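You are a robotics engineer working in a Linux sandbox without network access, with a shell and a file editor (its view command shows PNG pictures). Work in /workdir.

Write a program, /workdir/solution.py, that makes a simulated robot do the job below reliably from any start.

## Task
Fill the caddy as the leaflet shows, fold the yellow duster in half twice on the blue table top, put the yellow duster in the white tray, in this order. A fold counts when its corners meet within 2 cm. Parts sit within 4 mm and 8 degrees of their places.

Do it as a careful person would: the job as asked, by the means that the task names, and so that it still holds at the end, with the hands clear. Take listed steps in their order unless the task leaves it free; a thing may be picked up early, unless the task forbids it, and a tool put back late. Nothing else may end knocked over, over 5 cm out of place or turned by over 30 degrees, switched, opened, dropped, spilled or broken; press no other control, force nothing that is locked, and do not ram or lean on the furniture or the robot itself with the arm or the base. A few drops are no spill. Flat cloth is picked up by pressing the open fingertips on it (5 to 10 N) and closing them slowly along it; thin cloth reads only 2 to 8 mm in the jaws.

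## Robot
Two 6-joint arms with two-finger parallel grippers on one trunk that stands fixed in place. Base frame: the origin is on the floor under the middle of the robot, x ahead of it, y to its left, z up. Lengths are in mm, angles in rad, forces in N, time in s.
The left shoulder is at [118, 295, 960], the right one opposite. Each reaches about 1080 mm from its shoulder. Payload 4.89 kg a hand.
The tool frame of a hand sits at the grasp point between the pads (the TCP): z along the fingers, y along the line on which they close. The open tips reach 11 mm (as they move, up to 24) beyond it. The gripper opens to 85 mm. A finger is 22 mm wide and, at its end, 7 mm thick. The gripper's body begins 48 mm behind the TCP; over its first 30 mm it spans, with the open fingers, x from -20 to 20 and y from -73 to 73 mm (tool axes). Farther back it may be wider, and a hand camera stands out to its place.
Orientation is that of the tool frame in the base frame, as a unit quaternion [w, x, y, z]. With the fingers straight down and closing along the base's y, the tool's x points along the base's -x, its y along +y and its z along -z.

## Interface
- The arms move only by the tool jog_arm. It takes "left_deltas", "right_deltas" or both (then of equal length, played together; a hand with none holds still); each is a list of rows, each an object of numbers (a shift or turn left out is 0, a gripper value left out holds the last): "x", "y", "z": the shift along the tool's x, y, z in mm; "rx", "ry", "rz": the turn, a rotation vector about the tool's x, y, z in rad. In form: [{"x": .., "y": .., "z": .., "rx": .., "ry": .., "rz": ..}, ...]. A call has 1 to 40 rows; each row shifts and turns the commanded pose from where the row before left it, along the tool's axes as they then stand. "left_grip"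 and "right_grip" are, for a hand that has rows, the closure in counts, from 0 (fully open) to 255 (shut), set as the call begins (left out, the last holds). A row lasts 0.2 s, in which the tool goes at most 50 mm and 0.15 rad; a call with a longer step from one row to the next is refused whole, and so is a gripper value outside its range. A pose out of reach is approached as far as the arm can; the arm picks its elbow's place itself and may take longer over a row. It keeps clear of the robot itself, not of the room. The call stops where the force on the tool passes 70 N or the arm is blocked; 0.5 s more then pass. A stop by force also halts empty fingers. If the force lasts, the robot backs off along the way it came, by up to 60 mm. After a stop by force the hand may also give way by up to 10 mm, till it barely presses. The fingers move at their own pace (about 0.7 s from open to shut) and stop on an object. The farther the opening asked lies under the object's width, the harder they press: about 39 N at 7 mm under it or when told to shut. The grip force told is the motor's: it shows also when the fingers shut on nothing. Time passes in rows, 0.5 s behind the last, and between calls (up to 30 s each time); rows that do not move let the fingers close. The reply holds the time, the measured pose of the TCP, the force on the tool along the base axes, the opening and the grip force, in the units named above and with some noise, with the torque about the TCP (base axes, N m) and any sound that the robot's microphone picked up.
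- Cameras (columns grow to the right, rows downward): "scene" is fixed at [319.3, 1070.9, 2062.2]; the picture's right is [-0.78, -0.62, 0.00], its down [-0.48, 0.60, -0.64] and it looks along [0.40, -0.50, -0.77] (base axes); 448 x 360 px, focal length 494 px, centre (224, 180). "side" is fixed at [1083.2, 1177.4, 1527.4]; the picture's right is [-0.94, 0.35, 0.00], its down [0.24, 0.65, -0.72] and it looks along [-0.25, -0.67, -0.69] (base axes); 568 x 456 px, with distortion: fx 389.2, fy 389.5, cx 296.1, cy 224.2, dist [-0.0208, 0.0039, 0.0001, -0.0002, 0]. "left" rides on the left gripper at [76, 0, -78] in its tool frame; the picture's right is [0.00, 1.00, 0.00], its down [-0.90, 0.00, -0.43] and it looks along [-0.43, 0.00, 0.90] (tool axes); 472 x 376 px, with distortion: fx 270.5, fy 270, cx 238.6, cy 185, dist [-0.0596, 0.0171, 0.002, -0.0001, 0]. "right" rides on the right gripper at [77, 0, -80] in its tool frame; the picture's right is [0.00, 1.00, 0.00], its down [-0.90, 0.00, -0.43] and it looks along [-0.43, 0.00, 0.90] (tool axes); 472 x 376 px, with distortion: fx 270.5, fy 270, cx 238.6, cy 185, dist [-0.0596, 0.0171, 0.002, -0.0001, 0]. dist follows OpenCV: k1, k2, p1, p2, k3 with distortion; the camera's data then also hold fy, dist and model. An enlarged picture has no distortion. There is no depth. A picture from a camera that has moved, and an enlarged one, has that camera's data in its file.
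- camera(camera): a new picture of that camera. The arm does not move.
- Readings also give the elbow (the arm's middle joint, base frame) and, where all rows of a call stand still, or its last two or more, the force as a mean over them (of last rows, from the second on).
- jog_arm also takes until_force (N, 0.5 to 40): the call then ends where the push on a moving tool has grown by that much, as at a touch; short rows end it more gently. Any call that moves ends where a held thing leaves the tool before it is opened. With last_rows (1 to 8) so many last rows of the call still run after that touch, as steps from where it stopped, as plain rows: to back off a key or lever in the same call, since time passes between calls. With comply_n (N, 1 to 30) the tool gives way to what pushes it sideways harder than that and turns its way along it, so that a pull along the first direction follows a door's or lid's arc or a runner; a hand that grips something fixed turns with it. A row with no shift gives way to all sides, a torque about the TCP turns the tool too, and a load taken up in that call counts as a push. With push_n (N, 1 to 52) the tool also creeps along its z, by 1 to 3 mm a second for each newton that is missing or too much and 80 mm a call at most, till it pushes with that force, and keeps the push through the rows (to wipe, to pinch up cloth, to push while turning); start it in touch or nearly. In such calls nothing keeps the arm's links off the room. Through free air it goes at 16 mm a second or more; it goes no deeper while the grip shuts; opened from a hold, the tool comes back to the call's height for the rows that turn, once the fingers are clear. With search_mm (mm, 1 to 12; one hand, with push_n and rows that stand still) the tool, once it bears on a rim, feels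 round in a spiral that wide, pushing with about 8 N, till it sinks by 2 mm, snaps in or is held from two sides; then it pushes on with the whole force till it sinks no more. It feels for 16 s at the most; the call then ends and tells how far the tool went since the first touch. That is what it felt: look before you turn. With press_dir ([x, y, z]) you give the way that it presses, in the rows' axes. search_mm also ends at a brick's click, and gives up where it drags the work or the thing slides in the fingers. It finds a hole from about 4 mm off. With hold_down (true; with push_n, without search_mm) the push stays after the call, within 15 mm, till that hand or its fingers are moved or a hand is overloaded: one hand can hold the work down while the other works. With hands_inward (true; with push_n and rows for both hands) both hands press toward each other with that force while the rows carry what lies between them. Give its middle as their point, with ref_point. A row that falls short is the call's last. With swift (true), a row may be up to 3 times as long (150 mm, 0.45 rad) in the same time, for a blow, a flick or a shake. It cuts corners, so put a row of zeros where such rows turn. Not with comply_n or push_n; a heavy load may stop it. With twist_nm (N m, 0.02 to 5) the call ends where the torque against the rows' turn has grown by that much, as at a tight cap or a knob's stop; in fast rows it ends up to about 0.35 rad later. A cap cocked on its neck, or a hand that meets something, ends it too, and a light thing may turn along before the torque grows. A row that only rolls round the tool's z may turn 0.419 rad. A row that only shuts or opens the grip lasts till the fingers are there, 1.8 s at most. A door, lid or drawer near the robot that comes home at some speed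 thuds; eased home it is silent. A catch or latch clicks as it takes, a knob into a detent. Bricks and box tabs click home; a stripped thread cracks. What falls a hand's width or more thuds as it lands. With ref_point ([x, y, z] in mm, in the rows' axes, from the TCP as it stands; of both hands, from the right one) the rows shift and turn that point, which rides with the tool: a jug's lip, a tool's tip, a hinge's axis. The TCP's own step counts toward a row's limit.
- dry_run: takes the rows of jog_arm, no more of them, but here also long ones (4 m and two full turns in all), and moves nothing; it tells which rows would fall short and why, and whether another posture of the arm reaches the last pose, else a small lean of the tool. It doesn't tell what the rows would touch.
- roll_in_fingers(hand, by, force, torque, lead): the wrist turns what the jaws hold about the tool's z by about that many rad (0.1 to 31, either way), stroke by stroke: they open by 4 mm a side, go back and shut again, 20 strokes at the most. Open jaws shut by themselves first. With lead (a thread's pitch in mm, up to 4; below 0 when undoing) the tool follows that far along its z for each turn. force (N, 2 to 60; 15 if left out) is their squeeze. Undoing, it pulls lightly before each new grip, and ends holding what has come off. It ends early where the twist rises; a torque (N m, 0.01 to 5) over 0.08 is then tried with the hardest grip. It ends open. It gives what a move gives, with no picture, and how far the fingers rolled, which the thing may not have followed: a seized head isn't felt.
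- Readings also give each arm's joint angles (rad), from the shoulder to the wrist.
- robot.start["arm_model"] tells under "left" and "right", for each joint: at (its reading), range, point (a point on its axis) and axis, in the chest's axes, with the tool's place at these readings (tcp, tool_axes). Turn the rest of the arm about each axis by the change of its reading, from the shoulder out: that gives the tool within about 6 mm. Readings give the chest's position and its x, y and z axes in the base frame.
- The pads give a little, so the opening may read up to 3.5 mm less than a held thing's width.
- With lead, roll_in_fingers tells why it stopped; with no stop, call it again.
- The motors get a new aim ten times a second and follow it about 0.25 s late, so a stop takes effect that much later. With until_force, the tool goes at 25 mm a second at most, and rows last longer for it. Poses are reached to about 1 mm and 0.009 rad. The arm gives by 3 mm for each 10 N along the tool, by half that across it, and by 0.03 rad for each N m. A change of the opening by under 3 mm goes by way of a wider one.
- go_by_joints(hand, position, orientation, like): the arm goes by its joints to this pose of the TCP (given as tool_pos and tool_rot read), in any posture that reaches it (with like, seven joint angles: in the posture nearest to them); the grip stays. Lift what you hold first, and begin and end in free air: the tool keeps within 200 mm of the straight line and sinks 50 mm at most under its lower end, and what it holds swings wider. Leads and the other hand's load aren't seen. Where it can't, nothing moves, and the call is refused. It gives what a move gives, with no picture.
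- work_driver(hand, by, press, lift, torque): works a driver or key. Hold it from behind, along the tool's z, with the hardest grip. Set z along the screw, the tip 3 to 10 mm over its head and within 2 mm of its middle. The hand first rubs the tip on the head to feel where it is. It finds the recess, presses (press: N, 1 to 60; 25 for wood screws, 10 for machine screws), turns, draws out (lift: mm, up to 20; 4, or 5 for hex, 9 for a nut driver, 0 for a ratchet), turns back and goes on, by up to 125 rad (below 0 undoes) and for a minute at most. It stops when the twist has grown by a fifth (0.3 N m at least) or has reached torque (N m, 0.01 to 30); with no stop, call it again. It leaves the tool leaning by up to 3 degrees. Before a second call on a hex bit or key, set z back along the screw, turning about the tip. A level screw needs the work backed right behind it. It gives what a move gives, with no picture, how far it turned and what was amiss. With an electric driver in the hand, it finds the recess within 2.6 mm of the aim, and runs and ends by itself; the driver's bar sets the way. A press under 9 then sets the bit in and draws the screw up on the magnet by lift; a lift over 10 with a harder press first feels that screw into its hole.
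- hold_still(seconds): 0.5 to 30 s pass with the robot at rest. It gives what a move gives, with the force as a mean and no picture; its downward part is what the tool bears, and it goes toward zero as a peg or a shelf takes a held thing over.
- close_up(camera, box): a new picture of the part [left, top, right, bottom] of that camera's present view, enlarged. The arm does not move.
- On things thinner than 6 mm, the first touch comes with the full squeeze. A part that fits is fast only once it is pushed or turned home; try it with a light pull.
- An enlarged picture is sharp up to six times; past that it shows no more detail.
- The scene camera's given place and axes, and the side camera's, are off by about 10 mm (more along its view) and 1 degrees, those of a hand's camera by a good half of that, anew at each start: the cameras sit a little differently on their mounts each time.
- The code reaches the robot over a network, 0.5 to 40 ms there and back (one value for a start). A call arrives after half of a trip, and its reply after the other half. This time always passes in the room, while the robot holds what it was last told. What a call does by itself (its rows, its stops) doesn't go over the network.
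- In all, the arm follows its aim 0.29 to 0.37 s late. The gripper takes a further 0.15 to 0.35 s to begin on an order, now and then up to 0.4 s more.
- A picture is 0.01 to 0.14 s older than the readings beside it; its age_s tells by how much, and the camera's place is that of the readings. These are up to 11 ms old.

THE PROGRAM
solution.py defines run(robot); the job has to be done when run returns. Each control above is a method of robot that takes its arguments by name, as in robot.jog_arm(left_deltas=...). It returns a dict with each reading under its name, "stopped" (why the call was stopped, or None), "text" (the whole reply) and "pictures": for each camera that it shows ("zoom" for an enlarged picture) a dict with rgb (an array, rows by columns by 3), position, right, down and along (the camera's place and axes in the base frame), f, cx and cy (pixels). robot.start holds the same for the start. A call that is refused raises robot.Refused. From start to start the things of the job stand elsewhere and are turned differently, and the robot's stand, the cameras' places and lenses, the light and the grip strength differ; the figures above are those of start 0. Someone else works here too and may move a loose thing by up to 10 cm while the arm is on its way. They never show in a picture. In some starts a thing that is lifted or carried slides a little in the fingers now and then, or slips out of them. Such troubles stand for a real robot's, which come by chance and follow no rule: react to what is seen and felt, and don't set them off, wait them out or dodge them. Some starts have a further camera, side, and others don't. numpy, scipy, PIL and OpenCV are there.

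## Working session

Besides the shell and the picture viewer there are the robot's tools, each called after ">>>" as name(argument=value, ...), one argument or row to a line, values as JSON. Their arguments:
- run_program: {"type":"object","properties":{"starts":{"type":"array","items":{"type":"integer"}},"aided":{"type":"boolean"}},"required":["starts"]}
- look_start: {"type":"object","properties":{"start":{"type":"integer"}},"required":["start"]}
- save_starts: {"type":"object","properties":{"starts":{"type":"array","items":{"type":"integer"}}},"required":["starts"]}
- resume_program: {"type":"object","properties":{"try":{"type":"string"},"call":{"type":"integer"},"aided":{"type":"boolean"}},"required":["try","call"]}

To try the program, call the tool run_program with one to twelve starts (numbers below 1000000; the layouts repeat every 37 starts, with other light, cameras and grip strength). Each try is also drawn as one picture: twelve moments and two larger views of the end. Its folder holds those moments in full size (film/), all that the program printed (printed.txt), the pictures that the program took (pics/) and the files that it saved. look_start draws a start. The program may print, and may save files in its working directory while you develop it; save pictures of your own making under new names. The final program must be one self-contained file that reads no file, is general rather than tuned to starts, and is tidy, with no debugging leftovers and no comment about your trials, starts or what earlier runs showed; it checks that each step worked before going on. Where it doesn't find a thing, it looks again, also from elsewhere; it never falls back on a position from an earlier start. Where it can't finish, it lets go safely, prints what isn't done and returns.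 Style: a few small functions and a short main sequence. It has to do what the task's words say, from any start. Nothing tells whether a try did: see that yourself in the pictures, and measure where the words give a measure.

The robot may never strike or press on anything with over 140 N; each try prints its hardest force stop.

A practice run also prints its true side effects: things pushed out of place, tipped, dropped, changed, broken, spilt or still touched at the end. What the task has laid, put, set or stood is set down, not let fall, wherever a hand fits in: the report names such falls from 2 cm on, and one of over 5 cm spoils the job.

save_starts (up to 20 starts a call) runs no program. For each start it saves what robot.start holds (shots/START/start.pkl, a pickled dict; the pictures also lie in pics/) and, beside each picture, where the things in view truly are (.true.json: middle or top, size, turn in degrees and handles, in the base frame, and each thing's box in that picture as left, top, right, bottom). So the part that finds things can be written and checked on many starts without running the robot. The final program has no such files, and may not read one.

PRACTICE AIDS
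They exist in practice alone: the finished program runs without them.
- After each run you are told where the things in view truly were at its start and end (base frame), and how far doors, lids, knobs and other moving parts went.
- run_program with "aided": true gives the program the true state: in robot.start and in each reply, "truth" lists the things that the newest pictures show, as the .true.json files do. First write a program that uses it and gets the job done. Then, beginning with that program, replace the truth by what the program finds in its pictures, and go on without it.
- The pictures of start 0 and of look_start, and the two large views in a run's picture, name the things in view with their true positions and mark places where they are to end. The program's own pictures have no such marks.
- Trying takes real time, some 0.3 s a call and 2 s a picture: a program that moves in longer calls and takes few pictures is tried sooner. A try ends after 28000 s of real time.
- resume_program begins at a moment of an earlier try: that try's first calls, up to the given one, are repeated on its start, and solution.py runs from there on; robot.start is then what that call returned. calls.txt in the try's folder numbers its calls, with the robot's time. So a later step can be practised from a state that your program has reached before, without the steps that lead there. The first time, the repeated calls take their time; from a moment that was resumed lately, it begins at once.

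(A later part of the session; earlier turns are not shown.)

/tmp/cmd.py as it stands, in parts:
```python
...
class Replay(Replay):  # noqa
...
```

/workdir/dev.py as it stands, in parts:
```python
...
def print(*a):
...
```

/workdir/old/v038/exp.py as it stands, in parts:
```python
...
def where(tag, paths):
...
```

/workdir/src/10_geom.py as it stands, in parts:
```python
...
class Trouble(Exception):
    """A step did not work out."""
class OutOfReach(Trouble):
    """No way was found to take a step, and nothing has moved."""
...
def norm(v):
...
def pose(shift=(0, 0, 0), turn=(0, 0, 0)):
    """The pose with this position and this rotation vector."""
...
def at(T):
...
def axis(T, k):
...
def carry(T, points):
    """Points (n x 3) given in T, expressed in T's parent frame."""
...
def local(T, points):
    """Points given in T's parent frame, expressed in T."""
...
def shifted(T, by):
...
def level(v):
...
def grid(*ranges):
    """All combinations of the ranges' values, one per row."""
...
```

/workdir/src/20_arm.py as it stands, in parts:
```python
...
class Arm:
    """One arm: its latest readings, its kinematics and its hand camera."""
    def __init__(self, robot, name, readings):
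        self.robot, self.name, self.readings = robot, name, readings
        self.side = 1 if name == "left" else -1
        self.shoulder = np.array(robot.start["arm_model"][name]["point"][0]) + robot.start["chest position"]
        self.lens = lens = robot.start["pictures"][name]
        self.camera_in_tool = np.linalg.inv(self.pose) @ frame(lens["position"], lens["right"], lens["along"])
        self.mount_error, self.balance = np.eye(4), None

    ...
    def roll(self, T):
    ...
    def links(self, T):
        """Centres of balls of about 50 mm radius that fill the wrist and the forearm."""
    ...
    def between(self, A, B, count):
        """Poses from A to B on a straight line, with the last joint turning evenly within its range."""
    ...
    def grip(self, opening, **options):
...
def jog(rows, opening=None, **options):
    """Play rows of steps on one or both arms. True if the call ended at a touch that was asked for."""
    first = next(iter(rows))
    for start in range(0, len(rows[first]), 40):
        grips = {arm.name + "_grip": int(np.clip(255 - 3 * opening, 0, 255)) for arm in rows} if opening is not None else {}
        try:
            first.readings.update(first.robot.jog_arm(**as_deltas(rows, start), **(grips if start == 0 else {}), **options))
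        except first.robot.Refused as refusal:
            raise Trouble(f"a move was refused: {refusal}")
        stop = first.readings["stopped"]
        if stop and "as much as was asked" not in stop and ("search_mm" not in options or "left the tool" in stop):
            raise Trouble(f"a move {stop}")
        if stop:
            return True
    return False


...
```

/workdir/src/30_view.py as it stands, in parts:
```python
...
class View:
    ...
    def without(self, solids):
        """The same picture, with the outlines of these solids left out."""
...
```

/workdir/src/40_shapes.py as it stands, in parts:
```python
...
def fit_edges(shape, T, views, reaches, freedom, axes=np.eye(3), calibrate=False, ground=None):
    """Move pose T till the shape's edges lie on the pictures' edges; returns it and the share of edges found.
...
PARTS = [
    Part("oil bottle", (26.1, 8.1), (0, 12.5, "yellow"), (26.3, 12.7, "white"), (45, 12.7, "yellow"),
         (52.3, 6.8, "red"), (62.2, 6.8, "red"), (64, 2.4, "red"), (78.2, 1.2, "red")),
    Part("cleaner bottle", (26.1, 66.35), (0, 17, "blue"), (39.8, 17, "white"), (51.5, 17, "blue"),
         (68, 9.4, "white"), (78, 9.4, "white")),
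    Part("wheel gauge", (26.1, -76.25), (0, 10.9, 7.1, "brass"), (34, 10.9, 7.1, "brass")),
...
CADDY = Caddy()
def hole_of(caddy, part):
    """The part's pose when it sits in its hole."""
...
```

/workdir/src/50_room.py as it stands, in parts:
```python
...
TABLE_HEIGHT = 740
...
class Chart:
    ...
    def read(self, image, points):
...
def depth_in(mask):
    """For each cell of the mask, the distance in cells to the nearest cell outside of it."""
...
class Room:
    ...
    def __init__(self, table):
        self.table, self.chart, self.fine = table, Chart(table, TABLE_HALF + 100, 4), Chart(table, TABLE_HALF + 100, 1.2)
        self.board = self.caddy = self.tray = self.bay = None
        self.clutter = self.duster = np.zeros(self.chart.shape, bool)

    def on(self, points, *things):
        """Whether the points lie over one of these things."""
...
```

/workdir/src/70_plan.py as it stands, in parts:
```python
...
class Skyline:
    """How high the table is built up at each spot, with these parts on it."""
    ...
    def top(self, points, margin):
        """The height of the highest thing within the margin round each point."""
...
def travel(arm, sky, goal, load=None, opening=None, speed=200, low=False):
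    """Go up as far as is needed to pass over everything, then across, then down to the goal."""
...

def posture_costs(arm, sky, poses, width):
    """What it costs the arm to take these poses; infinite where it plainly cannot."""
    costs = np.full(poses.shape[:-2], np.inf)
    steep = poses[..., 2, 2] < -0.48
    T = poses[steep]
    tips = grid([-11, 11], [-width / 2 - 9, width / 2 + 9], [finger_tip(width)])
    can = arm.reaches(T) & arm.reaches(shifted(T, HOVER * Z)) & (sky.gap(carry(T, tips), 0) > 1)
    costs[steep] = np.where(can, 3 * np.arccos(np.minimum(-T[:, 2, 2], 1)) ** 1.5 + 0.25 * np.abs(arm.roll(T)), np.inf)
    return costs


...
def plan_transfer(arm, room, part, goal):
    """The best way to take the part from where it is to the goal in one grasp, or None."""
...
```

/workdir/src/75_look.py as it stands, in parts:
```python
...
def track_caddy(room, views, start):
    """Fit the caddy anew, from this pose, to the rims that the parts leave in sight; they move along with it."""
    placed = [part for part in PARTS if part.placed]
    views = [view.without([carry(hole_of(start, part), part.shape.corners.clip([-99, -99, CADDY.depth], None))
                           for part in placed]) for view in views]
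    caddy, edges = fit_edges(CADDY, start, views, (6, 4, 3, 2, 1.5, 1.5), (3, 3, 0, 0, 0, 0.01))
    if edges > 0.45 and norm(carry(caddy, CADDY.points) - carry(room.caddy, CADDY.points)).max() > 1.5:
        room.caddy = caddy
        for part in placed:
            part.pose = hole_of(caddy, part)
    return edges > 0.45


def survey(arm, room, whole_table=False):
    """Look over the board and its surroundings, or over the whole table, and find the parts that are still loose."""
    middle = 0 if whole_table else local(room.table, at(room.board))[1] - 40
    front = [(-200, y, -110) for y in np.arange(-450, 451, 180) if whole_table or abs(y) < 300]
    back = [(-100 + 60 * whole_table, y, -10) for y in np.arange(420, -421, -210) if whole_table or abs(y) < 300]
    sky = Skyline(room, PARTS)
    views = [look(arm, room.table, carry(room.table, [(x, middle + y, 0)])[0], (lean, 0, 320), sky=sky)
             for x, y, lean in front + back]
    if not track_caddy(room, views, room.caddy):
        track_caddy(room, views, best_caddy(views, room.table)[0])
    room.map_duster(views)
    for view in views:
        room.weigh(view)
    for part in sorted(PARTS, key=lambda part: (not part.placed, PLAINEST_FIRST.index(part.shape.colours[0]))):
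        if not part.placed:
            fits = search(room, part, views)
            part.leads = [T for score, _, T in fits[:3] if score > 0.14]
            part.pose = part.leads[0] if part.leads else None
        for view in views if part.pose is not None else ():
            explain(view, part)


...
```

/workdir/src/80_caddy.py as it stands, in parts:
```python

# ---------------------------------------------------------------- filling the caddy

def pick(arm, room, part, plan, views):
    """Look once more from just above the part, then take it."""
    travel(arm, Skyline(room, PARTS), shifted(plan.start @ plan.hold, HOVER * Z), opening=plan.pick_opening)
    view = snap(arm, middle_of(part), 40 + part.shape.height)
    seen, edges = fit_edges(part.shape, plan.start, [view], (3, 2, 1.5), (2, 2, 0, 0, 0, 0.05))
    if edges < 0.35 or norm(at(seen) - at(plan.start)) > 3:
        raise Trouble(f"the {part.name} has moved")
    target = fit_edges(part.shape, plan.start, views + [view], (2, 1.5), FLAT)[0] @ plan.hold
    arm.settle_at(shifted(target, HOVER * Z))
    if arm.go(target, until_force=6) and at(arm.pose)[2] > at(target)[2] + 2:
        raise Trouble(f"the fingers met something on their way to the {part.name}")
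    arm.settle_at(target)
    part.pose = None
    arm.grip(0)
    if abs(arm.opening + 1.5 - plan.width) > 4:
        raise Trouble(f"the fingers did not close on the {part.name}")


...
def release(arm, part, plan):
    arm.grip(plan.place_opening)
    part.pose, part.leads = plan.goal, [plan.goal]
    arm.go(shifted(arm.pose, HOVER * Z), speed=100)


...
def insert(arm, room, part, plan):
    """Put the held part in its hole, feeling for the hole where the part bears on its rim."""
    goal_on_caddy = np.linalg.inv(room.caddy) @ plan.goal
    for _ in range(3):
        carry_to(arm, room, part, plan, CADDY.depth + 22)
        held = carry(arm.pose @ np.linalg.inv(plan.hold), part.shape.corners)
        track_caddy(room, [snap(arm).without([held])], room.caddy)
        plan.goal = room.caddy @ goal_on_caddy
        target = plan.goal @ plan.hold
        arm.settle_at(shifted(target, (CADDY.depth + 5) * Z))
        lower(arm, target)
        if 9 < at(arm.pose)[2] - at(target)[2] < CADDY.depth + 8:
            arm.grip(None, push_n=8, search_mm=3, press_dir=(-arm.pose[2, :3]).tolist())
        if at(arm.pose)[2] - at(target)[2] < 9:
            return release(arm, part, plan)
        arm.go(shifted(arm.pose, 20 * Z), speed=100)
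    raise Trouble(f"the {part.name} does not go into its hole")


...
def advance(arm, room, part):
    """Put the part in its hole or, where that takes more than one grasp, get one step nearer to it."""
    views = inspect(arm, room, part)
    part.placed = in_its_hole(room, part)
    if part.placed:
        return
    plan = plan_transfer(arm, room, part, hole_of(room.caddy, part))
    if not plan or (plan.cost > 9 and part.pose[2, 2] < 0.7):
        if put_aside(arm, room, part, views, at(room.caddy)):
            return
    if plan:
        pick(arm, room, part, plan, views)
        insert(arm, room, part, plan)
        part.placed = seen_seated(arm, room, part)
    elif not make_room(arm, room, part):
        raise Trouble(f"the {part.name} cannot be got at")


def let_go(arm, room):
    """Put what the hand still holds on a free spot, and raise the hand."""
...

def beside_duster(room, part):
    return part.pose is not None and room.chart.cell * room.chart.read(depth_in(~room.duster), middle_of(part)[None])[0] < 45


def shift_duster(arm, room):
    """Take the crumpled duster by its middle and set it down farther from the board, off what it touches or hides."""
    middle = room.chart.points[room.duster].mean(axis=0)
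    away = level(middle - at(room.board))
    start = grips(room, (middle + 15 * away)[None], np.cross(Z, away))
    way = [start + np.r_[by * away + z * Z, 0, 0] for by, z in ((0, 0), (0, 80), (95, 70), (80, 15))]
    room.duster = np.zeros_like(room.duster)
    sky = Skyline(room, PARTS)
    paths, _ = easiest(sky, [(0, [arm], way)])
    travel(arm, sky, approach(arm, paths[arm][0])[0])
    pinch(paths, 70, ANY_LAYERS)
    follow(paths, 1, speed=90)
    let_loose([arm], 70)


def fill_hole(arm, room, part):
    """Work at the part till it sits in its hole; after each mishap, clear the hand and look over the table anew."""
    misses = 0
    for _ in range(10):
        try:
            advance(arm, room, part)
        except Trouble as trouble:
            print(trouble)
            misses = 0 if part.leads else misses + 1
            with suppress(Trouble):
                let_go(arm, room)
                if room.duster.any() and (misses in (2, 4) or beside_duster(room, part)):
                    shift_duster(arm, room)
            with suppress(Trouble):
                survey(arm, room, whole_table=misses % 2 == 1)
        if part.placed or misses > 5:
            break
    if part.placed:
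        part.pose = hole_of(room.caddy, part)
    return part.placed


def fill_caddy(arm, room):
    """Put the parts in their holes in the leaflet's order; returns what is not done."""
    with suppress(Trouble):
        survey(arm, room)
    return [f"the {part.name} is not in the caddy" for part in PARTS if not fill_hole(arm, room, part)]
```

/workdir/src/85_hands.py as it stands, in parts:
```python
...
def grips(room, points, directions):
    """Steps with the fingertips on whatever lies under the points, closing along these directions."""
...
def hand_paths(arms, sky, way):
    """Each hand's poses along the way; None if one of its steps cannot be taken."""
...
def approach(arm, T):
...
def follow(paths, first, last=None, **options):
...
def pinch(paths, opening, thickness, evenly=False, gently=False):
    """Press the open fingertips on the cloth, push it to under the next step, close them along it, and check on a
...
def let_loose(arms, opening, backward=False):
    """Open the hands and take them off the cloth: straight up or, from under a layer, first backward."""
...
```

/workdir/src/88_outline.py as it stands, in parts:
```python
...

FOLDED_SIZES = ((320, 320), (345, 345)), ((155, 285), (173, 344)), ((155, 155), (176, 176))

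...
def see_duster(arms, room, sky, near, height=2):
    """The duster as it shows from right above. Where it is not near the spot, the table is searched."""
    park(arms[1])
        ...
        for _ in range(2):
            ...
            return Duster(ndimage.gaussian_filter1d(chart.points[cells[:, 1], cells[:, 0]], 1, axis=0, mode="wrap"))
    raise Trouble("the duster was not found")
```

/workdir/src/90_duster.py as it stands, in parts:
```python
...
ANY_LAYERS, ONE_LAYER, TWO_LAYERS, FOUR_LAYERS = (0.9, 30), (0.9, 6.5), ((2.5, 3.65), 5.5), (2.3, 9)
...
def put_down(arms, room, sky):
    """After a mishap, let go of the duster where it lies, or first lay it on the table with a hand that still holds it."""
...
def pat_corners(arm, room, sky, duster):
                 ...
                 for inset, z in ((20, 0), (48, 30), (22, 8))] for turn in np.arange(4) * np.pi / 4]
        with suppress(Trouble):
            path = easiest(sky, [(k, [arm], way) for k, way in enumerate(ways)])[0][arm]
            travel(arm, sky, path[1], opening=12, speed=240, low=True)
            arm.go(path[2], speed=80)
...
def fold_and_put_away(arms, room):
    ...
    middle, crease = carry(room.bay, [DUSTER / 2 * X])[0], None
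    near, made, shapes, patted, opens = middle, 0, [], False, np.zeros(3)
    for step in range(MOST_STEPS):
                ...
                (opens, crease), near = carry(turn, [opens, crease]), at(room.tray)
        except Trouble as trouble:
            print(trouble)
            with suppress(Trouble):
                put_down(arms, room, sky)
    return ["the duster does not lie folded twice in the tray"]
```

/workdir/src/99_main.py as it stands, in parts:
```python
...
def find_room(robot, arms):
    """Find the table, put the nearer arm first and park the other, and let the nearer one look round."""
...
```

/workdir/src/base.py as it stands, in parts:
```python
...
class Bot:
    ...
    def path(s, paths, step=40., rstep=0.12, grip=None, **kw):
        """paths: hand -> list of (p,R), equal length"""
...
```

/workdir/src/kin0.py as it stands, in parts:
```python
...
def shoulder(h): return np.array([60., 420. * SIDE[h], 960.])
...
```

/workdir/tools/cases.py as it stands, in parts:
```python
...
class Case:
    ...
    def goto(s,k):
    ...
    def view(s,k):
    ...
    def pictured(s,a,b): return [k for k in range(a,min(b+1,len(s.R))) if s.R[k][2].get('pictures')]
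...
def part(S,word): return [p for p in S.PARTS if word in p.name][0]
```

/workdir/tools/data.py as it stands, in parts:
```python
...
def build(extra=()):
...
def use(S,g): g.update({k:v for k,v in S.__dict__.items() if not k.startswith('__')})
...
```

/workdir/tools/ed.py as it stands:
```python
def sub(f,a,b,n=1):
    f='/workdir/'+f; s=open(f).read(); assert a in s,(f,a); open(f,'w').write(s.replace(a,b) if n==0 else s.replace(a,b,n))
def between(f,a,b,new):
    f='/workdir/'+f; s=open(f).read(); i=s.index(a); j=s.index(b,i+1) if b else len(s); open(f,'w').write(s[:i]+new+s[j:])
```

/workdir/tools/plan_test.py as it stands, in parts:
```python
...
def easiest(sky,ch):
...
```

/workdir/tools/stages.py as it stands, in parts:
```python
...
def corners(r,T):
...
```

View /workdir/runs/051_start278/film/05_381s.png

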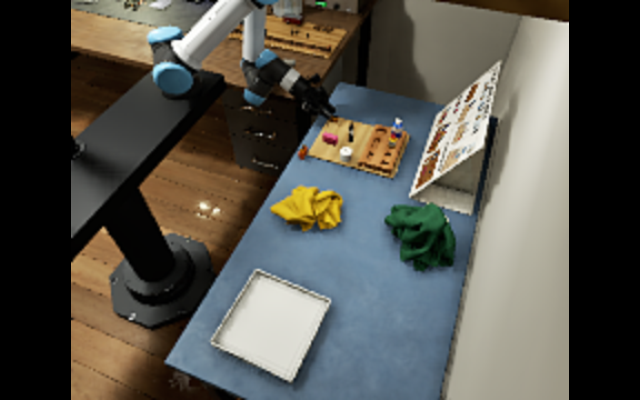

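```bash
cd /workdir; cat > /tmp/a.py <<'E'
import sys; sys.path.insert(0,'/workdir/tools')
from cases import *
from data import *
S=build(); use(S,globals()); np.set_printoptions(suppress=True,precision=0,linewidth=220)
c=Case(S,'/workdir/runs/051_start278')
c.goto(169)
print(local(c.room.table,c.arm.links(c.arm.pose)))
print(local(c.room.table,np.array([c.arm.shoulder])), c.arm.links(c.arm.pose)[3:7])
E
time python3 /tmp/a.py; sed -n '60,95p' runs/051_start278/log.txt | cut -c1-200; cat src/40_shapes.py | sed -n 60,158p
```

```text
[[-525.  334.   90.]
 [-502.  352.  130.]
 [-478.  371.  170.]
 [-559.  376.   90.]
 [-586.  412.   90.]
 [-617.  451.   90.]
 [-602.  444.  137.]
 [-595.  449.  185.]
 [-588.  455.  234.]
 [-581.  460.  282.]
 [-575.  465.  331.]
 [-568.  470.  379.]
 [-561.  476.  428.]
 [-555.  481.  476.]]
[[-821.  272.  220.]] [[323. 524. 830.]
 [295. 560. 830.]
 [264. 599. 830.]
 [280. 592. 877.]]
  802 #496 inspect graphite tube 2 ok/0(0)
  826 #513 lowered 13.75
  829 #514   stop: stopped in row 1 (left hand): it sank and bears again, or is held from two sides; the commanded pose is now th
  840 #522 seated True ok/0(0)
  847 #528 inspect grease pot 2 [ 1.6 -0.6 -0.7]/0(0)
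  884 #555 seated True [ 1.7 -0.5 -0.6]/0(0)
  892 #561 inspect wheel brush 2 [ 1.9 -0.5  0.2]/0(0)
  910 #573 hold kept true [ 1.7 -0.5  0.9]/0(1)
  915 #579 lowered 13.08
  929 #580   moved cleaner bottle [-5.  0.  0.] 0
  929 #580   moved oil bottle [-7.  0.  0.] 0
  929 #580   moved graphite tube [-8. -1.  0.] 0
  929 #580   moved grease pot [-5.  1.  0.] 0
  929 #580   moved track care caddy [-7.  1.  0.] 0
  940 #588 caddy True 2 [13.3 -0.9 11.1]
  940 #588 seated False [12.1 -1.2 -0.7]/1(0)
  951 #597 !! the wheel brush was not found
  992 #632 caddy False 11 [13.3 -0.9 11.1]
  992 #632 caddy True 11 [ 1.6 -0.8 11.1]
  992 #632 survey brus:-
  992 #632 !! the wheel brush was not found
 1029 #641  w 8.0/24
 1037 #645 shifted [706.0, 20.0, 759.0]
 1061 #666 survey gaug:[ 506.8 -336.1   -8.5]/90(90) brus:[-178.4  147.    -8. ]/0(0)
 1078 #675 !! the wheel brush was not found
 1118 #710 survey brus:-
 1118 #710 !! the wheel brush was not found
 1138 #719  w 7.2/22
 1146 #723 shifted [700.0, -65.0, 765.0]
 1170 #744 survey gaug:[ 177.2 -152.4   19.4]/92(90) brus:[-178.5  145.1   -6.6]/12(0)
 1188 #753 !! the wheel brush was not found
 1228 #788 survey gaug:[ 171.6 -147.9   23.2]/89(90) brus:[-178.7  146.2   -8.7]/0(0)
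 1245 #797 !! the wheel brush was not found
 1271 #820 survey gaug:[ 508.7 -339.5   -9.7]/90(90) brus:[-177.3  147.1   -8.1]/0(0)
 1284 #826 inspect abrasive block 2 ok/180(0)
 1304 #838 hold kept true [0.2 2.3 0.2]/0(1)
    pixels = view.project(points[:, None] + steps[:, None] * across[:, None])
    blur = max(0.7 * pixel / spacing, 0.8)
    slope = blur * norm(ndimage.gaussian_filter1d(sample(view.rgb, pixels), blur, axis=1, order=1, mode="nearest"))
    peak = np.argmax((slope * np.exp(-0.5 * (steps / reach) ** 2))[:, 1:-1], axis=1) + 1
    a, b, c = (slope[np.arange(len(points)), peak + k] for k in (-1, 0, 1))
    gaps = steps[peak] + spacing * np.clip(0.5 * (a - c) / np.minimum(a - 2 * b + c, -1e-6), -1, 1)
    strength = np.where((b >= a) & (b >= c), b ** 2 / (b ** 2 + 3 ** 2), 0)
    return across, gaps, strength, sample(view.clear, pixels).min(axis=1) > 0.9


def edge_share(across, found):
    """The share of edges found; low if those that run in any one direction are missing."""
    mean, padding = found.sum() / max(len(found), 20), (0.02 * len(found) + 1) * np.eye(3)
    worst = linalg.eigvalsh((across.T * found) @ across + mean * padding, across.T @ across + padding)[0]
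    return np.sqrt(mean * max(worst, 0))


def fit_edges(shape, T, views, reaches, freedom, axes=np.eye(3), calibrate=False, ground=None):
    """Move pose T till the shape's edges lie on the pictures' edges; returns it and the share of edges found.

    freedom scales the shifts and turns along the axes that T may take. With calibrate, the camera's mount is
    fitted too. Edges under the ground, a function of points, do not count.
    """
    scale = np.r_[freedom, calibrate * np.array([8, 8, 8, 0.02, 0.02, 0.02])]
    for reach in reaches:
        rows = []
        for view in views:
            C = view.camera
            points, tangents = shape.edges(local(T, at(C)))
            points = carry(T, points)
            across, gaps, strength, seen = edge_gaps(view, points, tangents @ T[:3, :3].T, reach)
            if ground:
                seen &= points[:, 2] > ground(points) - 2
            rows.append(np.c_[across @ axes, np.cross(points - at(T), across) @ axes, -across @ C[:3, :3],
                              np.cross(across, points - at(C)) @ C[:3, :3], gaps, strength][seen])
        rows = np.concatenate(rows)
        slopes, gaps, strength, step = rows[:, :12] * scale, rows[:, 12], rows[:, 13], np.zeros(12)
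        for softness in (0.5, 0.35, 0.25, 0.25):
            weights = strength / (1 + ((gaps - slopes @ step) / (softness * reach)) ** 2) ** 2
            step = np.linalg.solve((slopes.T * weights) @ slopes + np.eye(12), slopes.T @ (weights * gaps))
        found = strength * np.exp(-0.5 * ((gaps - slopes @ step) / max(0.5, 0.6 * views[0].pixel_size(at(T)))) ** 2)
        step *= scale
        T = pose(at(T) + axes @ step[:3], axes @ step[3:6]) @ shifted(T, -at(T))
        if calibrate:
            views[0].arm.mount_error = views[0].arm.mount_error @ pose(step[6:9], step[9:])
    return T, edge_share(rows[:, :3], found)


class Caddy:
    """The rims of the caddy's holes, about the middle of its top; x points from its front to its back."""

    half, height, depth = np.array([56, 98]), 22, 14

    def __init__(self):
        points, outward = [], []
        for part in PARTS:
            half = part.shape.half + PLAY
            if part.shape.round:
                normals = heading(np.arange(32) * np.pi / 16)
                rim = normals * half[0]
            else:
                normals = np.repeat([X, Y, -X, -Y], 8, axis=0)
                rim = (normals + np.tile(np.linspace(-0.8, 0.8, 8), 4)[:, None] * np.cross(Z, normals)) * np.r_[half, 0]
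            points.append(rim + np.r_[part.hole, 0])
            outward.append(normals)
        self.points, self.outward = np.concatenate(points), np.concatenate(outward)

    def edges(self, eye):
        return self.points, np.cross(Z, self.outward)


class Part:
    def __init__(self, name, hole, *rings):
        self.name, self.hole, self.shape = name, np.array(hole), Shape(*rings)
        self.pose, self.placed, self.leads = None, False, []


PLAY = 0.75
PARTS = [
    Part("oil bottle", (26.1, 8.1), (0, 12.5, "yellow"), (26.3, 12.7, "white"), (45, 12.7, "yellow"),
         (52.3, 6.8, "red"), (62.2, 6.8, "red"), (64, 2.4, "red"), (78.2, 1.2, "red")),
    Part("cleaner bottle", (26.1, 66.35), (0, 17, "blue"), (39.8, 17, "white"), (51.5, 17, "blue"),
         (68, 9.4, "white"), (78, 9.4, "white")),
    Part("wheel gauge", (26.1, -76.25), (0, 10.9, 7.1, "brass"), (34, 10.9, 7.1, "brass")),
    Part("graphite tube", (26.1, -34.05), (0, 9.5, "black"), (38, 9.7, "white"), (56.8, 9.7, "black"),
         (64.6, 5.3, "black"), (74, 5.3, "black"), (76, 2.4, "black"), (90, 1.2, "black")),
    Part("grease pot", (-27.1, 66.4), (0, 19, "white"), (24, 19, "white"), (24.1, 20, "white"), (33.7, 20, "white")),
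    Part("wheel brush", (-27.1, -64.15), (0, 8, 20, "orange"), (26.1, 8, 20, "orange"), (26.1, 5.5, 17.5, "bristle"),
         (36, 5.5, 17.5, "bristle")),
    Part("abrasive block", (-27.1, 4.1), (0, 10, 25, "pink"), (32, 10, 25, "pink")),
]
CADDY = Caddy()


def hole_of(caddy, part):
    """The part's pose when it sits in its hole."""
    return caddy @ pose(np.r_[part.hole, -CADDY.depth])


real	0m11.539s
user	0m12.323s
sys	0m0.267s
```

```bash
cd /workdir; mkdir -p old/v051; cp src/[0-9]*.py old/v051/; sed -n 1,30p src/10_geom.py; cat > /tmp/e.py <<'E'
import sys; sys.path.insert(0,'/workdir/tools')
from ed import *
f='src/75_look.py'
sub(f,'''    caddy, edges = fit_edges(CADDY, start, views, (6, 4, 3, 2, 1.5, 1.5), (3, 3, 0, 0, 0, 0.01))
''','''    fits = [fit_edges(CADDY, start @ pose(by), views, (6, 4, 3, 2, 1.5, 1.5), (3, 3, 0, 0, 0, 0.01))
            for by in 7 * np.array([0 * X, X, -X, Y, -Y])]
    caddy, edges = max(fits, key=lambda fit: fit[1] + 0.05 * (fit is fits[0]))
''')
sub(f,'''            part.leads = [T for score, _, T in fits[:3] if score > 0.14]
''','''            part.leads = [hole_of(room.caddy, part)] * part.inserted + [T for score, _, T in fits[:3] if score > 0.14]
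''')
sub('src/40_shapes.py','''self.pose, self.placed, self.leads = None, False, []''','''self.pose, self.leads, self.inserted, self.placed = None, [], False, False''')
f='src/80_caddy.py'
sub(f,'''    part.pose = None
    arm.grip(0)''','''    part.pose, part.inserted = None, False
    arm.grip(0)''')
sub(f,'''    arm.grip(plan.place_opening)
    part.pose, part.leads = plan.goal, [plan.goal]
''','''    part.pose = shifted(plan.goal, (at(arm.pose) - at(plan.goal @ plan.hold)) * (1, 1, 0))
    part.leads = [part.pose]
    arm.grip(plan.place_opening)
''')
sub(f,'''            return release(arm, part, plan)
''','''            part.inserted = True
            return release(arm, part, plan)
''')
E
python3 /tmp/e.py; cat > /tmp/a.py <<'E'
import sys,time; sys.path.insert(0,'/workdir/tools')
from cases import *
from data import *
S=build(); use(S,globals()); np.set_printoptions(suppress=True,precision=2,linewidth=220)
c=Case(S,'/workdir/runs/051_start278')
ks=c.pictured(581,589); print(ks)
views=[c.view(k) for k in ks]
room=c.room; start=room.caddy.copy()
for p in PARTS:
    p.placed=p.name.split()[0] in('oil','cleaner','graphite','grease')
b=part(S,'brush')
vs=[v.without([carry(hole_of(start,p),p.shape.corners.clip([-99,-99,CADDY.depth],None)) for p in PARTS if p.placed or p is b]) for v in views]
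for by in 7*np.array([0*X,X,-X,Y,-Y]):
    t=time.time(); T,e=fit_edges(CADDY,start@pose(by),vs,(6,4,3,2,1.5,1.5),(3,3,0,0,0,0.01)); print(by,at(T)-at(start),e,time.time()-t)
for d in (0,-7):
    T,e=fit_edges(b.shape,shifted(hole_of(start,b),d*X),views,(5,3,2,1.5),(2,2,1,.02,.02,.02),ground=room.ground); print(at(T)-at(hole_of(start,b)),e)
E
python3 /tmp/a.py
```

```text
"""Fill the track care caddy, fold the yellow duster twice and lay it in the white tray.

Lengths are in mm. A pose is a 4 x 4 matrix; most helpers also take stacks of poses.
"""
import copy
from contextlib import suppress
from itertools import permutations, product
from types import SimpleNamespace

import cv2
import numpy as np
from scipy import linalg, ndimage
from scipy.interpolate import BPoly
from scipy.spatial import cKDTree
from scipy.spatial.transform import Rotation

X, Y, Z = np.eye(3)


class Trouble(Exception):
    """A step did not work out."""


class OutOfReach(Trouble):
    """No way was found to take a step, and nothing has moved."""


# ---------------------------------------------------------------- geometry

def norm(v):
[585, 588]
[0. 0. 0.] [ 3.99 -1.08  0.  ] 0.4589021570444997 0.0228726863861084
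[7. 0. 0.] [ 3.57 -1.07  0.  ] 0.4685677258941401 0.021474599838256836
[-7. -0. -0.] [-7.85 -0.89  0.  ] 0.7565203469025163 0.02093648910522461
[0. 7. 0.] [1.96 2.61 0.  ] 0.22296680632057617 0.02058696746826172
[-0. -7. -0.] [ 3.67 -1.05  0.  ] 0.46671376734573045 0.021154403686523438
[ 2.17 -0.23 -0.77] 0.40397136598477396
[-8.92  0.6  -0.49] 0.8791759923757292
```

```bash
cd /workdir; cat > /tmp/e.py <<'E'
import sys; sys.path.insert(0,'/workdir/tools')
from ed import *
sub('src/75_look.py','for by in 7 * np.array([0 * X, X, -X, Y, -Y])]','for by in grid([0, -7, 7], [0, -7, 7], [0])]')
# blocked poses and low links beside the robot
f='src/20_arm.py'
sub(f,'self.mount_error, self.balance = np.eye(4), None','self.mount_error, self.balance, self.bumps = np.eye(4), None, []')
sub(f,'''            raise Trouble(f"a move {stop}")
''','''            first.bumps += [first.pose] * ("blocked" in stop)
            raise Trouble(f"a move {stop}")
''')
f='src/70_plan.py'
sub(f,'''def posture_costs(arm, sky, poses, width):''','''def risk(arm, poses):
    """A cost for poses like those in which the arm has been blocked, or with its links low in the unseen room beside it."""
    links = arm.links(poses)
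    unseen = (np.abs(links[..., 1]) > abs(arm.shoulder[1]) + 110) & (links[..., 0] < 500) & (links[..., 2] < TABLE_HEIGHT + 140)
    bumps = sum((norm(at(poses) - at(T)) < 120) & (axis(poses, 2) @ axis(T, 2) > 0.92) for T in arm.bumps)
    return 6 * unseen.any(axis=-1) + 12 * bumps


def posture_costs(arm, sky, poses, width):''')
sub(f,'''    costs[steep] = np.where(can, 3 * np.arccos(np.minimum(-T[:, 2, 2], 1)) ** 1.5 + 0.25 * np.abs(arm.roll(T)), np.inf)
''','''    lean = np.arccos(np.minimum(-T[:, 2, 2], 1))
    costs[steep] = np.where(can, 3 * lean ** 1.5 + 0.25 * np.abs(arm.roll(T)) + risk(arm, T), np.inf)
''')
f='src/80_caddy.py'
between(f,'def beside_duster','def fill_caddy','''def beside_duster(room, part):
    """Whether the fingers could catch the duster along with the part."""
    gaps = room.chart.cell * room.chart.read(depth_in(~room.duster), carry(part.pose, part.shape.corners))
    return room.shifts < MOST_SHIFTS and gaps.min() < 18


def shift_duster(arm, room):
    """Take the crumpled duster by its middle and set it down on a free spot farther from the board."""
    middle, points = room.chart.points[room.duster].mean(axis=0), room.chart.points
    away, room.duster, room.shifts = level(middle - at(room.board)), np.zeros_like(room.duster), room.shifts + 1
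    sky = Skyline(room, PARTS)
    free = room.chart.cell * depth_in((sky.top(points, 4) < sky.base + 4) & room.on(points, "table") & ~room.on(points, "tray"))
    costs = norm(points - middle - 80 * away) + 4 * np.maximum(95 - free, 0) + 4 * np.maximum(70 - norm(points - middle), 0)
    by = points.reshape(-1, 3)[costs.argmin()] - middle
    start, lift = grips(room, (middle + 15 * away)[None], np.cross(Z, away)), max(80, 0.8 * norm(by))
    way = [start + np.r_[t * by + z * Z, 0, 0] for t, z in ((0, 0), (0, lift), (1.2, lift - 10), (1, 15))]
    paths, _ = easiest(sky, [(0, [arm], way)])
    travel(arm, sky, approach(arm, paths[arm][0])[0])
    pinch(paths, 70, ANY_LAYERS)
    follow(paths, 1, speed=90)
    let_loose([arm], 70)


def recover(arm, room, part, misses):
    """Clear the hand, shift the duster if it touches the part or may hide it, and look over the table anew."""
    with suppress(*MISHAPS):
        let_go(arm, room)
        if room.duster.any() and (misses in (2, 4) or (part.pose is not None and beside_duster(room, part))):
            shift_duster(arm, room)
    with suppress(*MISHAPS):
        survey(arm, room, whole_table=misses % 2 == 1)


def fill_hole(arm, room, part):
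    """Work at the part till it sits in its hole, or till it has been looked for in vain several times."""
    misses = 0
    for _ in range(10):
        try:
            advance(arm, room, part)
        except MISHAPS as trouble:
            print(trouble)
            misses = 0 if part.leads else misses + 1
            if misses > 4:
                break
            recover(arm, room, part, misses)
        if part.placed:
            part.pose = hole_of(room.caddy, part)
            break
    return part.placed


''')
sub(f,'''    with suppress(Trouble):
        survey(arm, room)
''','''    with suppress(*MISHAPS):
        survey(arm, room)
''')
sub(f,'''    plan = plan_transfer(arm, room, part, hole_of(room.caddy, part))
''','''    if beside_duster(room, part):
        raise Trouble(f"the duster lies too near to the {part.name}")
    plan = plan_transfer(arm, room, part, hole_of(room.caddy, part))
''')
sub(f,'''filling the caddy

''','''filling the caddy

MOST_SHIFTS = 3


''')
sub('src/50_room.py','''        self.clutter = self.duster = np.zeros(self.chart.shape, bool)
''','''        self.clutter = self.duster = np.zeros(self.chart.shape, bool)
        self.shifts = 0
''')
sub('src/10_geom.py','''nothing has moved."""

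''','''nothing has moved."""


class Lost(Trouble):
    """The duster is nowhere to be seen."""


# A picture that shows something unforeseen can leave a fit with nothing to work on
MISHAPS = Trouble, ValueError, IndexError, cv2.error

''')
sub('src/88_outline.py','raise Trouble("the duster was not found")','raise Lost("the duster was not found")')
f='src/90_duster.py'
sub(f,'''        except Trouble as trouble:
            print(trouble)
            with suppress(Trouble):
                put_down(arms, room, sky)
''','''        except MISHAPS as trouble:
            print(trouble)
            with suppress(*MISHAPS):
                put_down(arms, room, sky)
            searches += isinstance(trouble, Lost)
            if searches > 2:
                break
''')
sub(f,'near, made, shapes, patted, opens = middle, 0, [], False, np.zeros(3)','near, made, shapes, patted, opens, searches = middle, 0, [], False, np.zeros(3), 0')
sub('src/88_outline.py','((155, 285), (173, 344))','((153, 285), (173, 346))')
f='src/99_main.py'
sub(f,'''    with suppress(Trouble):
        return explore''','''    with suppress(*MISHAPS):
        return explore''')
sub(f,'except Trouble as trouble','except MISHAPS as trouble')
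E
python3 /tmp/e.py; grep -n "def sample" -A14 src/*.py; cat tools/plan_test.py | head -30; sed -n 1,200p tools/data.py | head -60; for s in 270 267; do grep -n "plan\|!!\|moved\|shifted" runs/051_start$s/log.txt | cut -c1-150 | head -30; done
```

```text
src/30_view.py:83:def sample(image, pixels):
src/30_view.py-84-    """The image's values at fractional pixels; zero outside of it."""
src/30_view.py-85-    flat = np.clip(pixels, -9, 9999).reshape(-1, 2).astype(np.float32)
src/30_view.py-86-    padded = np.resize(flat, (len(flat) // 1024 + 1, 1024, 2))
src/30_view.py-87-    values = cv2.remap(np.asarray(image, np.float32), padded, None, cv2.INTER_LINEAR)
src/30_view.py-88-    return values.reshape((-1,) + image.shape[2:])[:len(flat)].reshape(pixels.shape[:-1] + image.shape[2:])
src/30_view.py-89-
src/30_view.py-90-
src/30_view.py-91-def snap(arm, target=None, width=None):
src/30_view.py-92-    """A picture from the hand camera; with a target, enlarged to about this width round it."""
src/30_view.py-93-    arm.readings.update(arm.robot.hold_still(seconds=0.5))
src/30_view.py-94-    if target is None:
src/30_view.py-95-        return View(arm.robot.camera(camera=arm.name)["pictures"][arm.name], arm)
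src/30_view.py-96-    lens = arm.lens
src/30_view.py-97-    camera = arm.pose @ arm.camera_in_tool @ arm.mount_error
import sys,time; sys.path.insert(0,'/workdir/tools')
from data import *
from truth import truth
S=build(['/workdir/dev.py','/workdir/lab0.py','/workdir/exp.py']); use(S,globals())
import builtins; print=builtins.print
for name in ('pinch','follow','let_loose','draw_out','park','touch_down','jog','move','lift_clear','rise','where','travel','log'): setattr(S,name,lambda *a,**k:None)
S.Arm.grip=S.Arm.go=lambda *a,**k:None; S.can_move=lambda p:True
last={}
e0=S.easiest
def easiest(sky,ch):
    t=time.time(); p,w=e0(sky,ch); last['w']=w; last['p']=p
    last['txt']=last.get('txt','')+' | %s %s>%s %s'%(''.join(a.name[0] for a in p),tf(w[0]),tf(w[-1]),[int(np.degrees(np.arccos(-q[:,2,2].clip(-1,1))).max()) for q in p.values()])
    return p,w
S.easiest=easiest
def poly(P):
    P=carry(room.table,np.c_[np.array(P,float)[:,:2],np.full(len(P),2)])
    if cv2.contourArea(np.float32(P[:,:2]),True)<0: P=P[::-1]
    return Duster(ndimage.gaussian_filter1d(np.concatenate([spaced(a,b,1.1) for a,b in zip(P,np.roll(P,-1,0))]),1,axis=0,mode='wrap'))
H=[(-221,31),(-160,26),(-140,10),(-100,20),(-78,22),(-70,10),(-66,-70),(-85,-80),(-62,-100),(-115,-100),(-180,-135),(-200,-133),(-265,-100),(-268,-85),(-260,-65),(-225,-15),(-236,-10)]
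for lay in map(int,sys.argv[2:]) if sys.argv[2:] else range(37):
    st=pickle.load(open(f'shots/{lay}/start.pkl','rb')); T=truth(lay)
    if 'white tray inside' not in T: print(lay,'no tray'); continue
    rd=dict(st); arms=[Arm(types.SimpleNamespace(start=st),n,rd) for n in ('left','right')]
    t=T['blue table top']; room=Room(facing_away(pose(t['top'],np.radians(t['yaw']+90)*Z)))
    room.board,room.caddy=room.table@pose((-110,270,9)),room.table@pose((-32,270,31))
    t=T['white tray inside']; room.tray=pose(np.add(t['top'],18*Z),np.radians(t['yaw'])*Z); own=room.chart.own
    room.clutter=(outside(own-(175,360,0),(95,150))<0)|(norm(own-(175,-30,0))<100)|(own[...,0]>305)
    arms=sorted(arms,key=lambda a:norm(a.shoulder-at(room.table)))
    tf=lambda p:str(local(room.table,np.asarray(p)[...,:3])[...,:2].round().astype(int).tolist()).replace(' ','').replace('],[',' ').replace('[[','').replace(']]','')
    for p in PARTS: p.pose=hole_of(room.caddy,p)
"""Offline access to the collected picture sets."""
import sys,pickle,glob,types; sys.path.insert(0,'/workdir/tools'); sys.path.insert(0,'/workdir')
import numpy as np, cv2
from mosaic import mosaic
def build(extra=()):
    m=types.ModuleType('S')
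    for f in sorted(glob.glob('/workdir/src/[0-9]*.py'))+list(extra):
        exec(compile(open(f).read(),f,'exec'),m.__dict__)
    return m
class FakeArm:
    def __init__(s): s.mount_error=np.eye(4); s.balance=None; s.pose=None; s.opening=None
def load(S,path):
    d=pickle.load(open(path,'rb')); arm=FakeArm(); views=[]
    for tag,p,tool,op in d['out']:
        p=dict(p); p['rgb']=cv2.imdecode(p['rgb'],1); arm.pose,arm.opening=tool,op
        v=S.View(p,arm); v.tag=tag; views.append(v)
    T=d['truth']; t=T['blue table top']; a=np.radians(t['yaw']+90)
    return types.SimpleNamespace(views=views,arm=arm,truth=T,TF=S.pose(t['top'],a*S.Z),d=d,name=path.split('start')[1].split('/')[0])
def sets(): return sorted(glob.glob('/workdir/runs/*/data.pkl'))
def bgr(v): return np.clip(v.rgb[:,:,::-1],0,255).astype(np.uint8).copy()
def calibrate(S,D):
    t=D.truth['track care caddy']; T=S.pose(np.array(t['centre'])*[1,1,0]+[0,0,771],np.radians(t['yaw']+90)*S.Z)
    vs=[D.views[i] for i in (1,2,3,4,5,7,11,12)]
    D.caddy,q=S.fit_edges(S.CADDY,T,vs,(9,9,9,6,6,4,3,2,1.5,1.5),[30,30,30,0,0,.1],calibrate=True); return q
def true_pose(S,D,part):
    """upright parts only"""
    t=D.truth[part.name]; return S.pose(np.array(t['centre'])-[0,0,t['size'][2]/2],np.radians(t['yaw']+90)*S.Z)
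def draw(S,v,shape,T,im=None,s=1,col=(0,255,0)):
    im=cv2.resize(bgr(v),None,fx=s,fy=s,interpolation=cv2.INTER_CUBIC) if im is None else im
    p,t=shape.edges(S.local(T,S.at(v.camera)))
    for q in (v.project(S.carry(T,p))+.5)*s-.5: cv2.circle(im,tuple(np.round(q*4).astype(int).tolist()),4,col,-1,cv2.LINE_AA,2)
    return im
def use(S,g): g.update({k:v for k,v in S.__dict__.items() if not k.startswith('__')})

PAL=dict(table=(120,80,40),wood=(90,130,150),brass=(0,120,120),white=(255,255,255),black=(60,60,60),yellow=(0,255,255),blue=(255,0,0),red=(0,0,255),pink=(200,100,255),orange=(0,120,255))
def classes(v):
    im=np.zeros(v.rgb.shape,np.uint8); im[:]=(0,90,0)
    for n in ['brass','table','wood','white','black','yellow','blue','red','pink','orange']: im[v.shows[n]]=PAL[n]
    im[v.clear==0]//=3
    return im
14:  287 #165 !! the wheel gauge does not go into its hole
18:  368 #209 !! the wheel gauge was not found
22:  409 #244 !! the wheel gauge was not found
24:  466 #257 shifted [860.0, -424.0, 772.0]
28:  525 #287 !! the wheel gauge was not found
32:  566 #322 !! the wheel gauge was not found
36:  654 #354 !! the wheel gauge was not found
40:  694 #389 !! the wheel gauge was not found
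48:  840 #454 !! the graphite tube was not found
52:  882 #489 !! the graphite tube was not found
57:  974 #527 plan 6.11 tilts 28 59 open 35.40 35.40
64: 1076 #597 !! the graphite tube was not found
68: 1118 #632 !! the graphite tube was not found
72: 1200 #664 !! the graphite tube was not found
76: 1241 #699 !! the graphite tube was not found
83: 1366 #761 plan None
86: 1402 #782 plan None
89: 1434 #803 plan None
93: 1465 #824 plan None
96: 1496 #844 plan None
99: 1528 #865 plan None
102: 1562 #888 plan None
105: 1594 #909 plan None
108: 1628 #932 plan None
111: 1659 #952 plan None
24:  392 #259 !! the wheel brush does not go into its hole
29:  453 #291 plan None
32:  489 #311 plan None
35:  523 #334 plan None
38:  558 #357 plan None
41:  589 #377 plan None
44:  621 #398 plan None
47:  654 #419 plan None
50:  688 #442 plan None
53:  718 #461 plan None
56:  750 #482 plan 8.84 tilts 31 15 open 36.00 31.00
63:  820 #525 plan 9.80 tilts 4 15 open 46.00 31.00
64:  820 #525 plan 6.11 tilts 4 15 open 31.00 36.00
67:  858 #548 plan 7.31 tilts 0 0 open 36.00 31.00
75:  930 #592 plan 7.78 tilts 3 15 open 36.00 31.00
81:  989 #625 plan 10.24 tilts 1 15 open 36.00 28.00
82:  989 #625 plan 5.54 tilts 1 15 open 31.00 36.00
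85: 1022 #644 plan 9.85 tilts 1 0 open 36.00 28.00
88: 1051 #663 plan 9.84 tilts 1 0 open 36.00 28.00
91: 1085 #686 plan 9.84 tilts 0 0 open 36.00 28.00
94: 1119 #709 plan 9.83 tilts 0 0 open 36.00 28.00
97: 1150 #730 plan 9.84 tilts 1 0 open 36.00 28.00
106: 1258 #786 !! the fingers took [0.  2.7] mm of the duster
109: 1301 #807 !! the fingers took [0.2 2.1] mm of the duster
113: 1337 #824 !! a move stopped in row 3 (left hand): the held thing left the tool; the commanded pose is now the measured one
116: 1378 #845 !! the fingers took [0.  2.5] mm of the duster
```

```bash
cd /workdir; cat > /tmp/e.py <<'E'
import sys; sys.path.insert(0,'/workdir/tools')
from ed import *
f='src/80_caddy.py'
sub(f,'''    """Whether the fingers could catch the duster along with the part."""
    gaps = room.chart.cell * room.chart.read(depth_in(~room.duster), carry(part.pose, part.shape.corners))
    return room.shifts < MOST_SHIFTS and gaps.min() < 18
''','''    """Whether the fingers could catch the duster along with the part, or it lies by the part's hole."""
    corners = carry(np.array([part.pose, hole_of(room.caddy, part)]), part.shape.corners)
    return room.shifts < MOST_SHIFTS and room.chart.cell * room.chart.read(depth_in(~room.duster), corners).min() < 18
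''')
E
python3 /tmp/e.py; cat > /tmp/a.py <<'E'
import sys,time; sys.path.insert(0,'/workdir/tools')
from cases import *
from data import *
S=build(); use(S,globals()); np.set_printoptions(suppress=True,precision=0,linewidth=220)
d='/workdir/runs/051_start'+sys.argv[1]
rb=Replay(d); rd=dict(rb.start); arms=[S.Arm(rb,n,rd) for n in ('left','right')]
room=S.find_room(rb,arms); S.survey(arms[0],room)
out=[]
for p in PARTS:
    if p.pose is not None: out.append('%s %.0f'%(p.name.split()[0][:3]+p.name.split()[1][:2],room.chart.cell*room.chart.read(depth_in(~room.duster),carry(p.pose,p.shape.corners)).min()))
    else: out.append(p.name+' -')
print(sys.argv[1],out,[beside_duster(room,p) for p in PARTS if p.pose is not None])
def easiest(sky,ch):
    w=np.array(ch[0][2]); print(' way',local(room.table,w[:,0,:3]).tolist().__repr__()[:0],local(room.table,w[:,0,:3]).round().tolist(),'tray',local(room.table,at(room.tray)),S.hand_paths(ch[0][1],sky,w) is not None); raise OutOfReach(w)
S.easiest=easiest
for i in range(2):
    m=room.duster.copy(); mid=room.chart.points[m].mean(0)
    try: S.shift_duster(arms[0],room)
    except OutOfReach as e:
        w=e.args[0]; by=(local(room.table,w[-1,0,:3])-local(room.table,w[0,0,:3]))[:2]/4
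        room.duster=ndimage.shift(m.astype(float),by,order=0)>.5
E
(timeout 200 python3 /tmp/a.py 270; timeout 200 python3 /tmp/a.py 291;timeout 200 python3 /tmp/a.py 259) > /tmp/o1 2>&1 & (timeout 200 python3 /tmp/a.py 267; timeout 200 python3 /tmp/a.py 275; timeout 200 python3 /tmp/a.py 262) > /tmp/o2 2>&1; wait; cat /tmp/o1 /tmp/o2 | cut -c1-260
```

```text
270 ['oilbo 86', 'clebo 7', 'whega 344', 'gratu 268', 'grepo 151', 'whebr 220', 'abrbl 264'] [np.False_, np.True_, np.False_, np.False_, np.False_, np.False_, np.False_]
 way  [[-161.0, -84.0, 0.0], [-161.0, -84.0, 80.0], [-205.0, -155.0, 70.0], [-198.0, -143.0, 15.0]] tray [-101. -364.   22.] True
 way  [[-198.0, -144.0, 0.0], [-198.0, -144.0, 80.0], [-242.0, -215.0, 70.0], [-235.0, -203.0, 15.0]] tray [-101. -364.   22.] True
291 ['oilbo 152', 'clebo 290', 'whega 300', 'gratu 230', 'grepo 6', 'whebr 72', 'abrbl 146'] [np.False_, np.False_, np.False_, np.False_, np.True_, np.False_, np.False_]
 way  [[-169.0, -77.0, 0.0], [-169.0, -77.0, 80.0], [-223.0, -142.0, 70.0], [-214.0, -131.0, 15.0]] tray [-128. -348.   22.] True
 way  [[-214.0, -129.0, 0.0], [-214.0, -129.0, 80.0], [-249.0, -208.0, 70.0], [-244.0, -195.0, 15.0]] tray [-128. -348.   22.] True
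259 ['oilbo 41', 'clebo 309', 'whega 318', 'gratu 249', 'grepo 166', 'whebr 73', 'abrbl 167'] [np.False_, np.False_, np.False_, np.False_, np.False_, np.False_, np.False_]
 way  [[-170.0, -76.0, 0.0], [-170.0, -76.0, 80.0], [-185.0, -171.0, 70.0], [-182.0, -155.0, 15.0]] tray [-103. -383.   22.] True
 way  [[-182.0, -156.0, 0.0], [-182.0, -156.0, 80.0], [-235.0, -222.0, 70.0], [-226.0, -211.0, 15.0]] tray [-103. -383.   22.] True
267 ['oilbo 123', 'clebo 305', 'whega 57', 'gratu 246', 'grepo 17', 'whebr 185', 'abrbl 209'] [np.False_, np.False_, np.False_, np.False_, np.True_, np.False_, np.False_]
 way  [[-170.0, -80.0, 0.0], [-170.0, -80.0, 80.0], [-185.0, -175.0, 70.0], [-182.0, -159.0, 15.0]] tray [ -59. -411.   22.] True
 way  [[-182.0, -160.0, 0.0], [-182.0, -160.0, 80.0], [-211.0, -250.0, 70.0], [-206.0, -235.0, 15.0]] tray [ -59. -411.   22.] True
275 ['oil bottle -', 'clebo 291', 'whega 196', 'gratu 232', 'grepo 144', 'whebr 89', 'abrbl 58'] [np.False_, np.False_, np.False_, np.False_, np.False_, np.False_]
 way  [[-170.0, -74.0, 0.0], [-170.0, -74.0, 80.0], [-185.0, -171.0, 70.0], [-182.0, -155.0, 15.0]] tray [-133. -427.   22.] True
 way  [[-182.0, -154.0, 0.0], [-182.0, -154.0, 80.0], [-197.0, -251.0, 70.0], [-194.0, -235.0, 15.0]] tray [-133. -427.   22.] True
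262 ['oilbo 51', 'clebo 82', 'whega 182', 'gratu 247', 'grepo 181', 'whebr 229', 'abrbl 224'] [np.False_, np.False_, np.False_, np.False_, np.False_, np.False_, np.False_]
 way  [[-169.0, -75.0, 0.0], [-169.0, -75.0, 80.0], [-214.0, -156.0, 70.0], [-206.0, -143.0, 15.0]] tray [ -72. -329.   22.] True
 way  [[-206.0, -143.0, 0.0], [-206.0, -143.0, 80.0], [-236.0, -224.0, 70.0], [-231.0, -211.0, 15.0]] tray [ -72. -329.   22.] True
```

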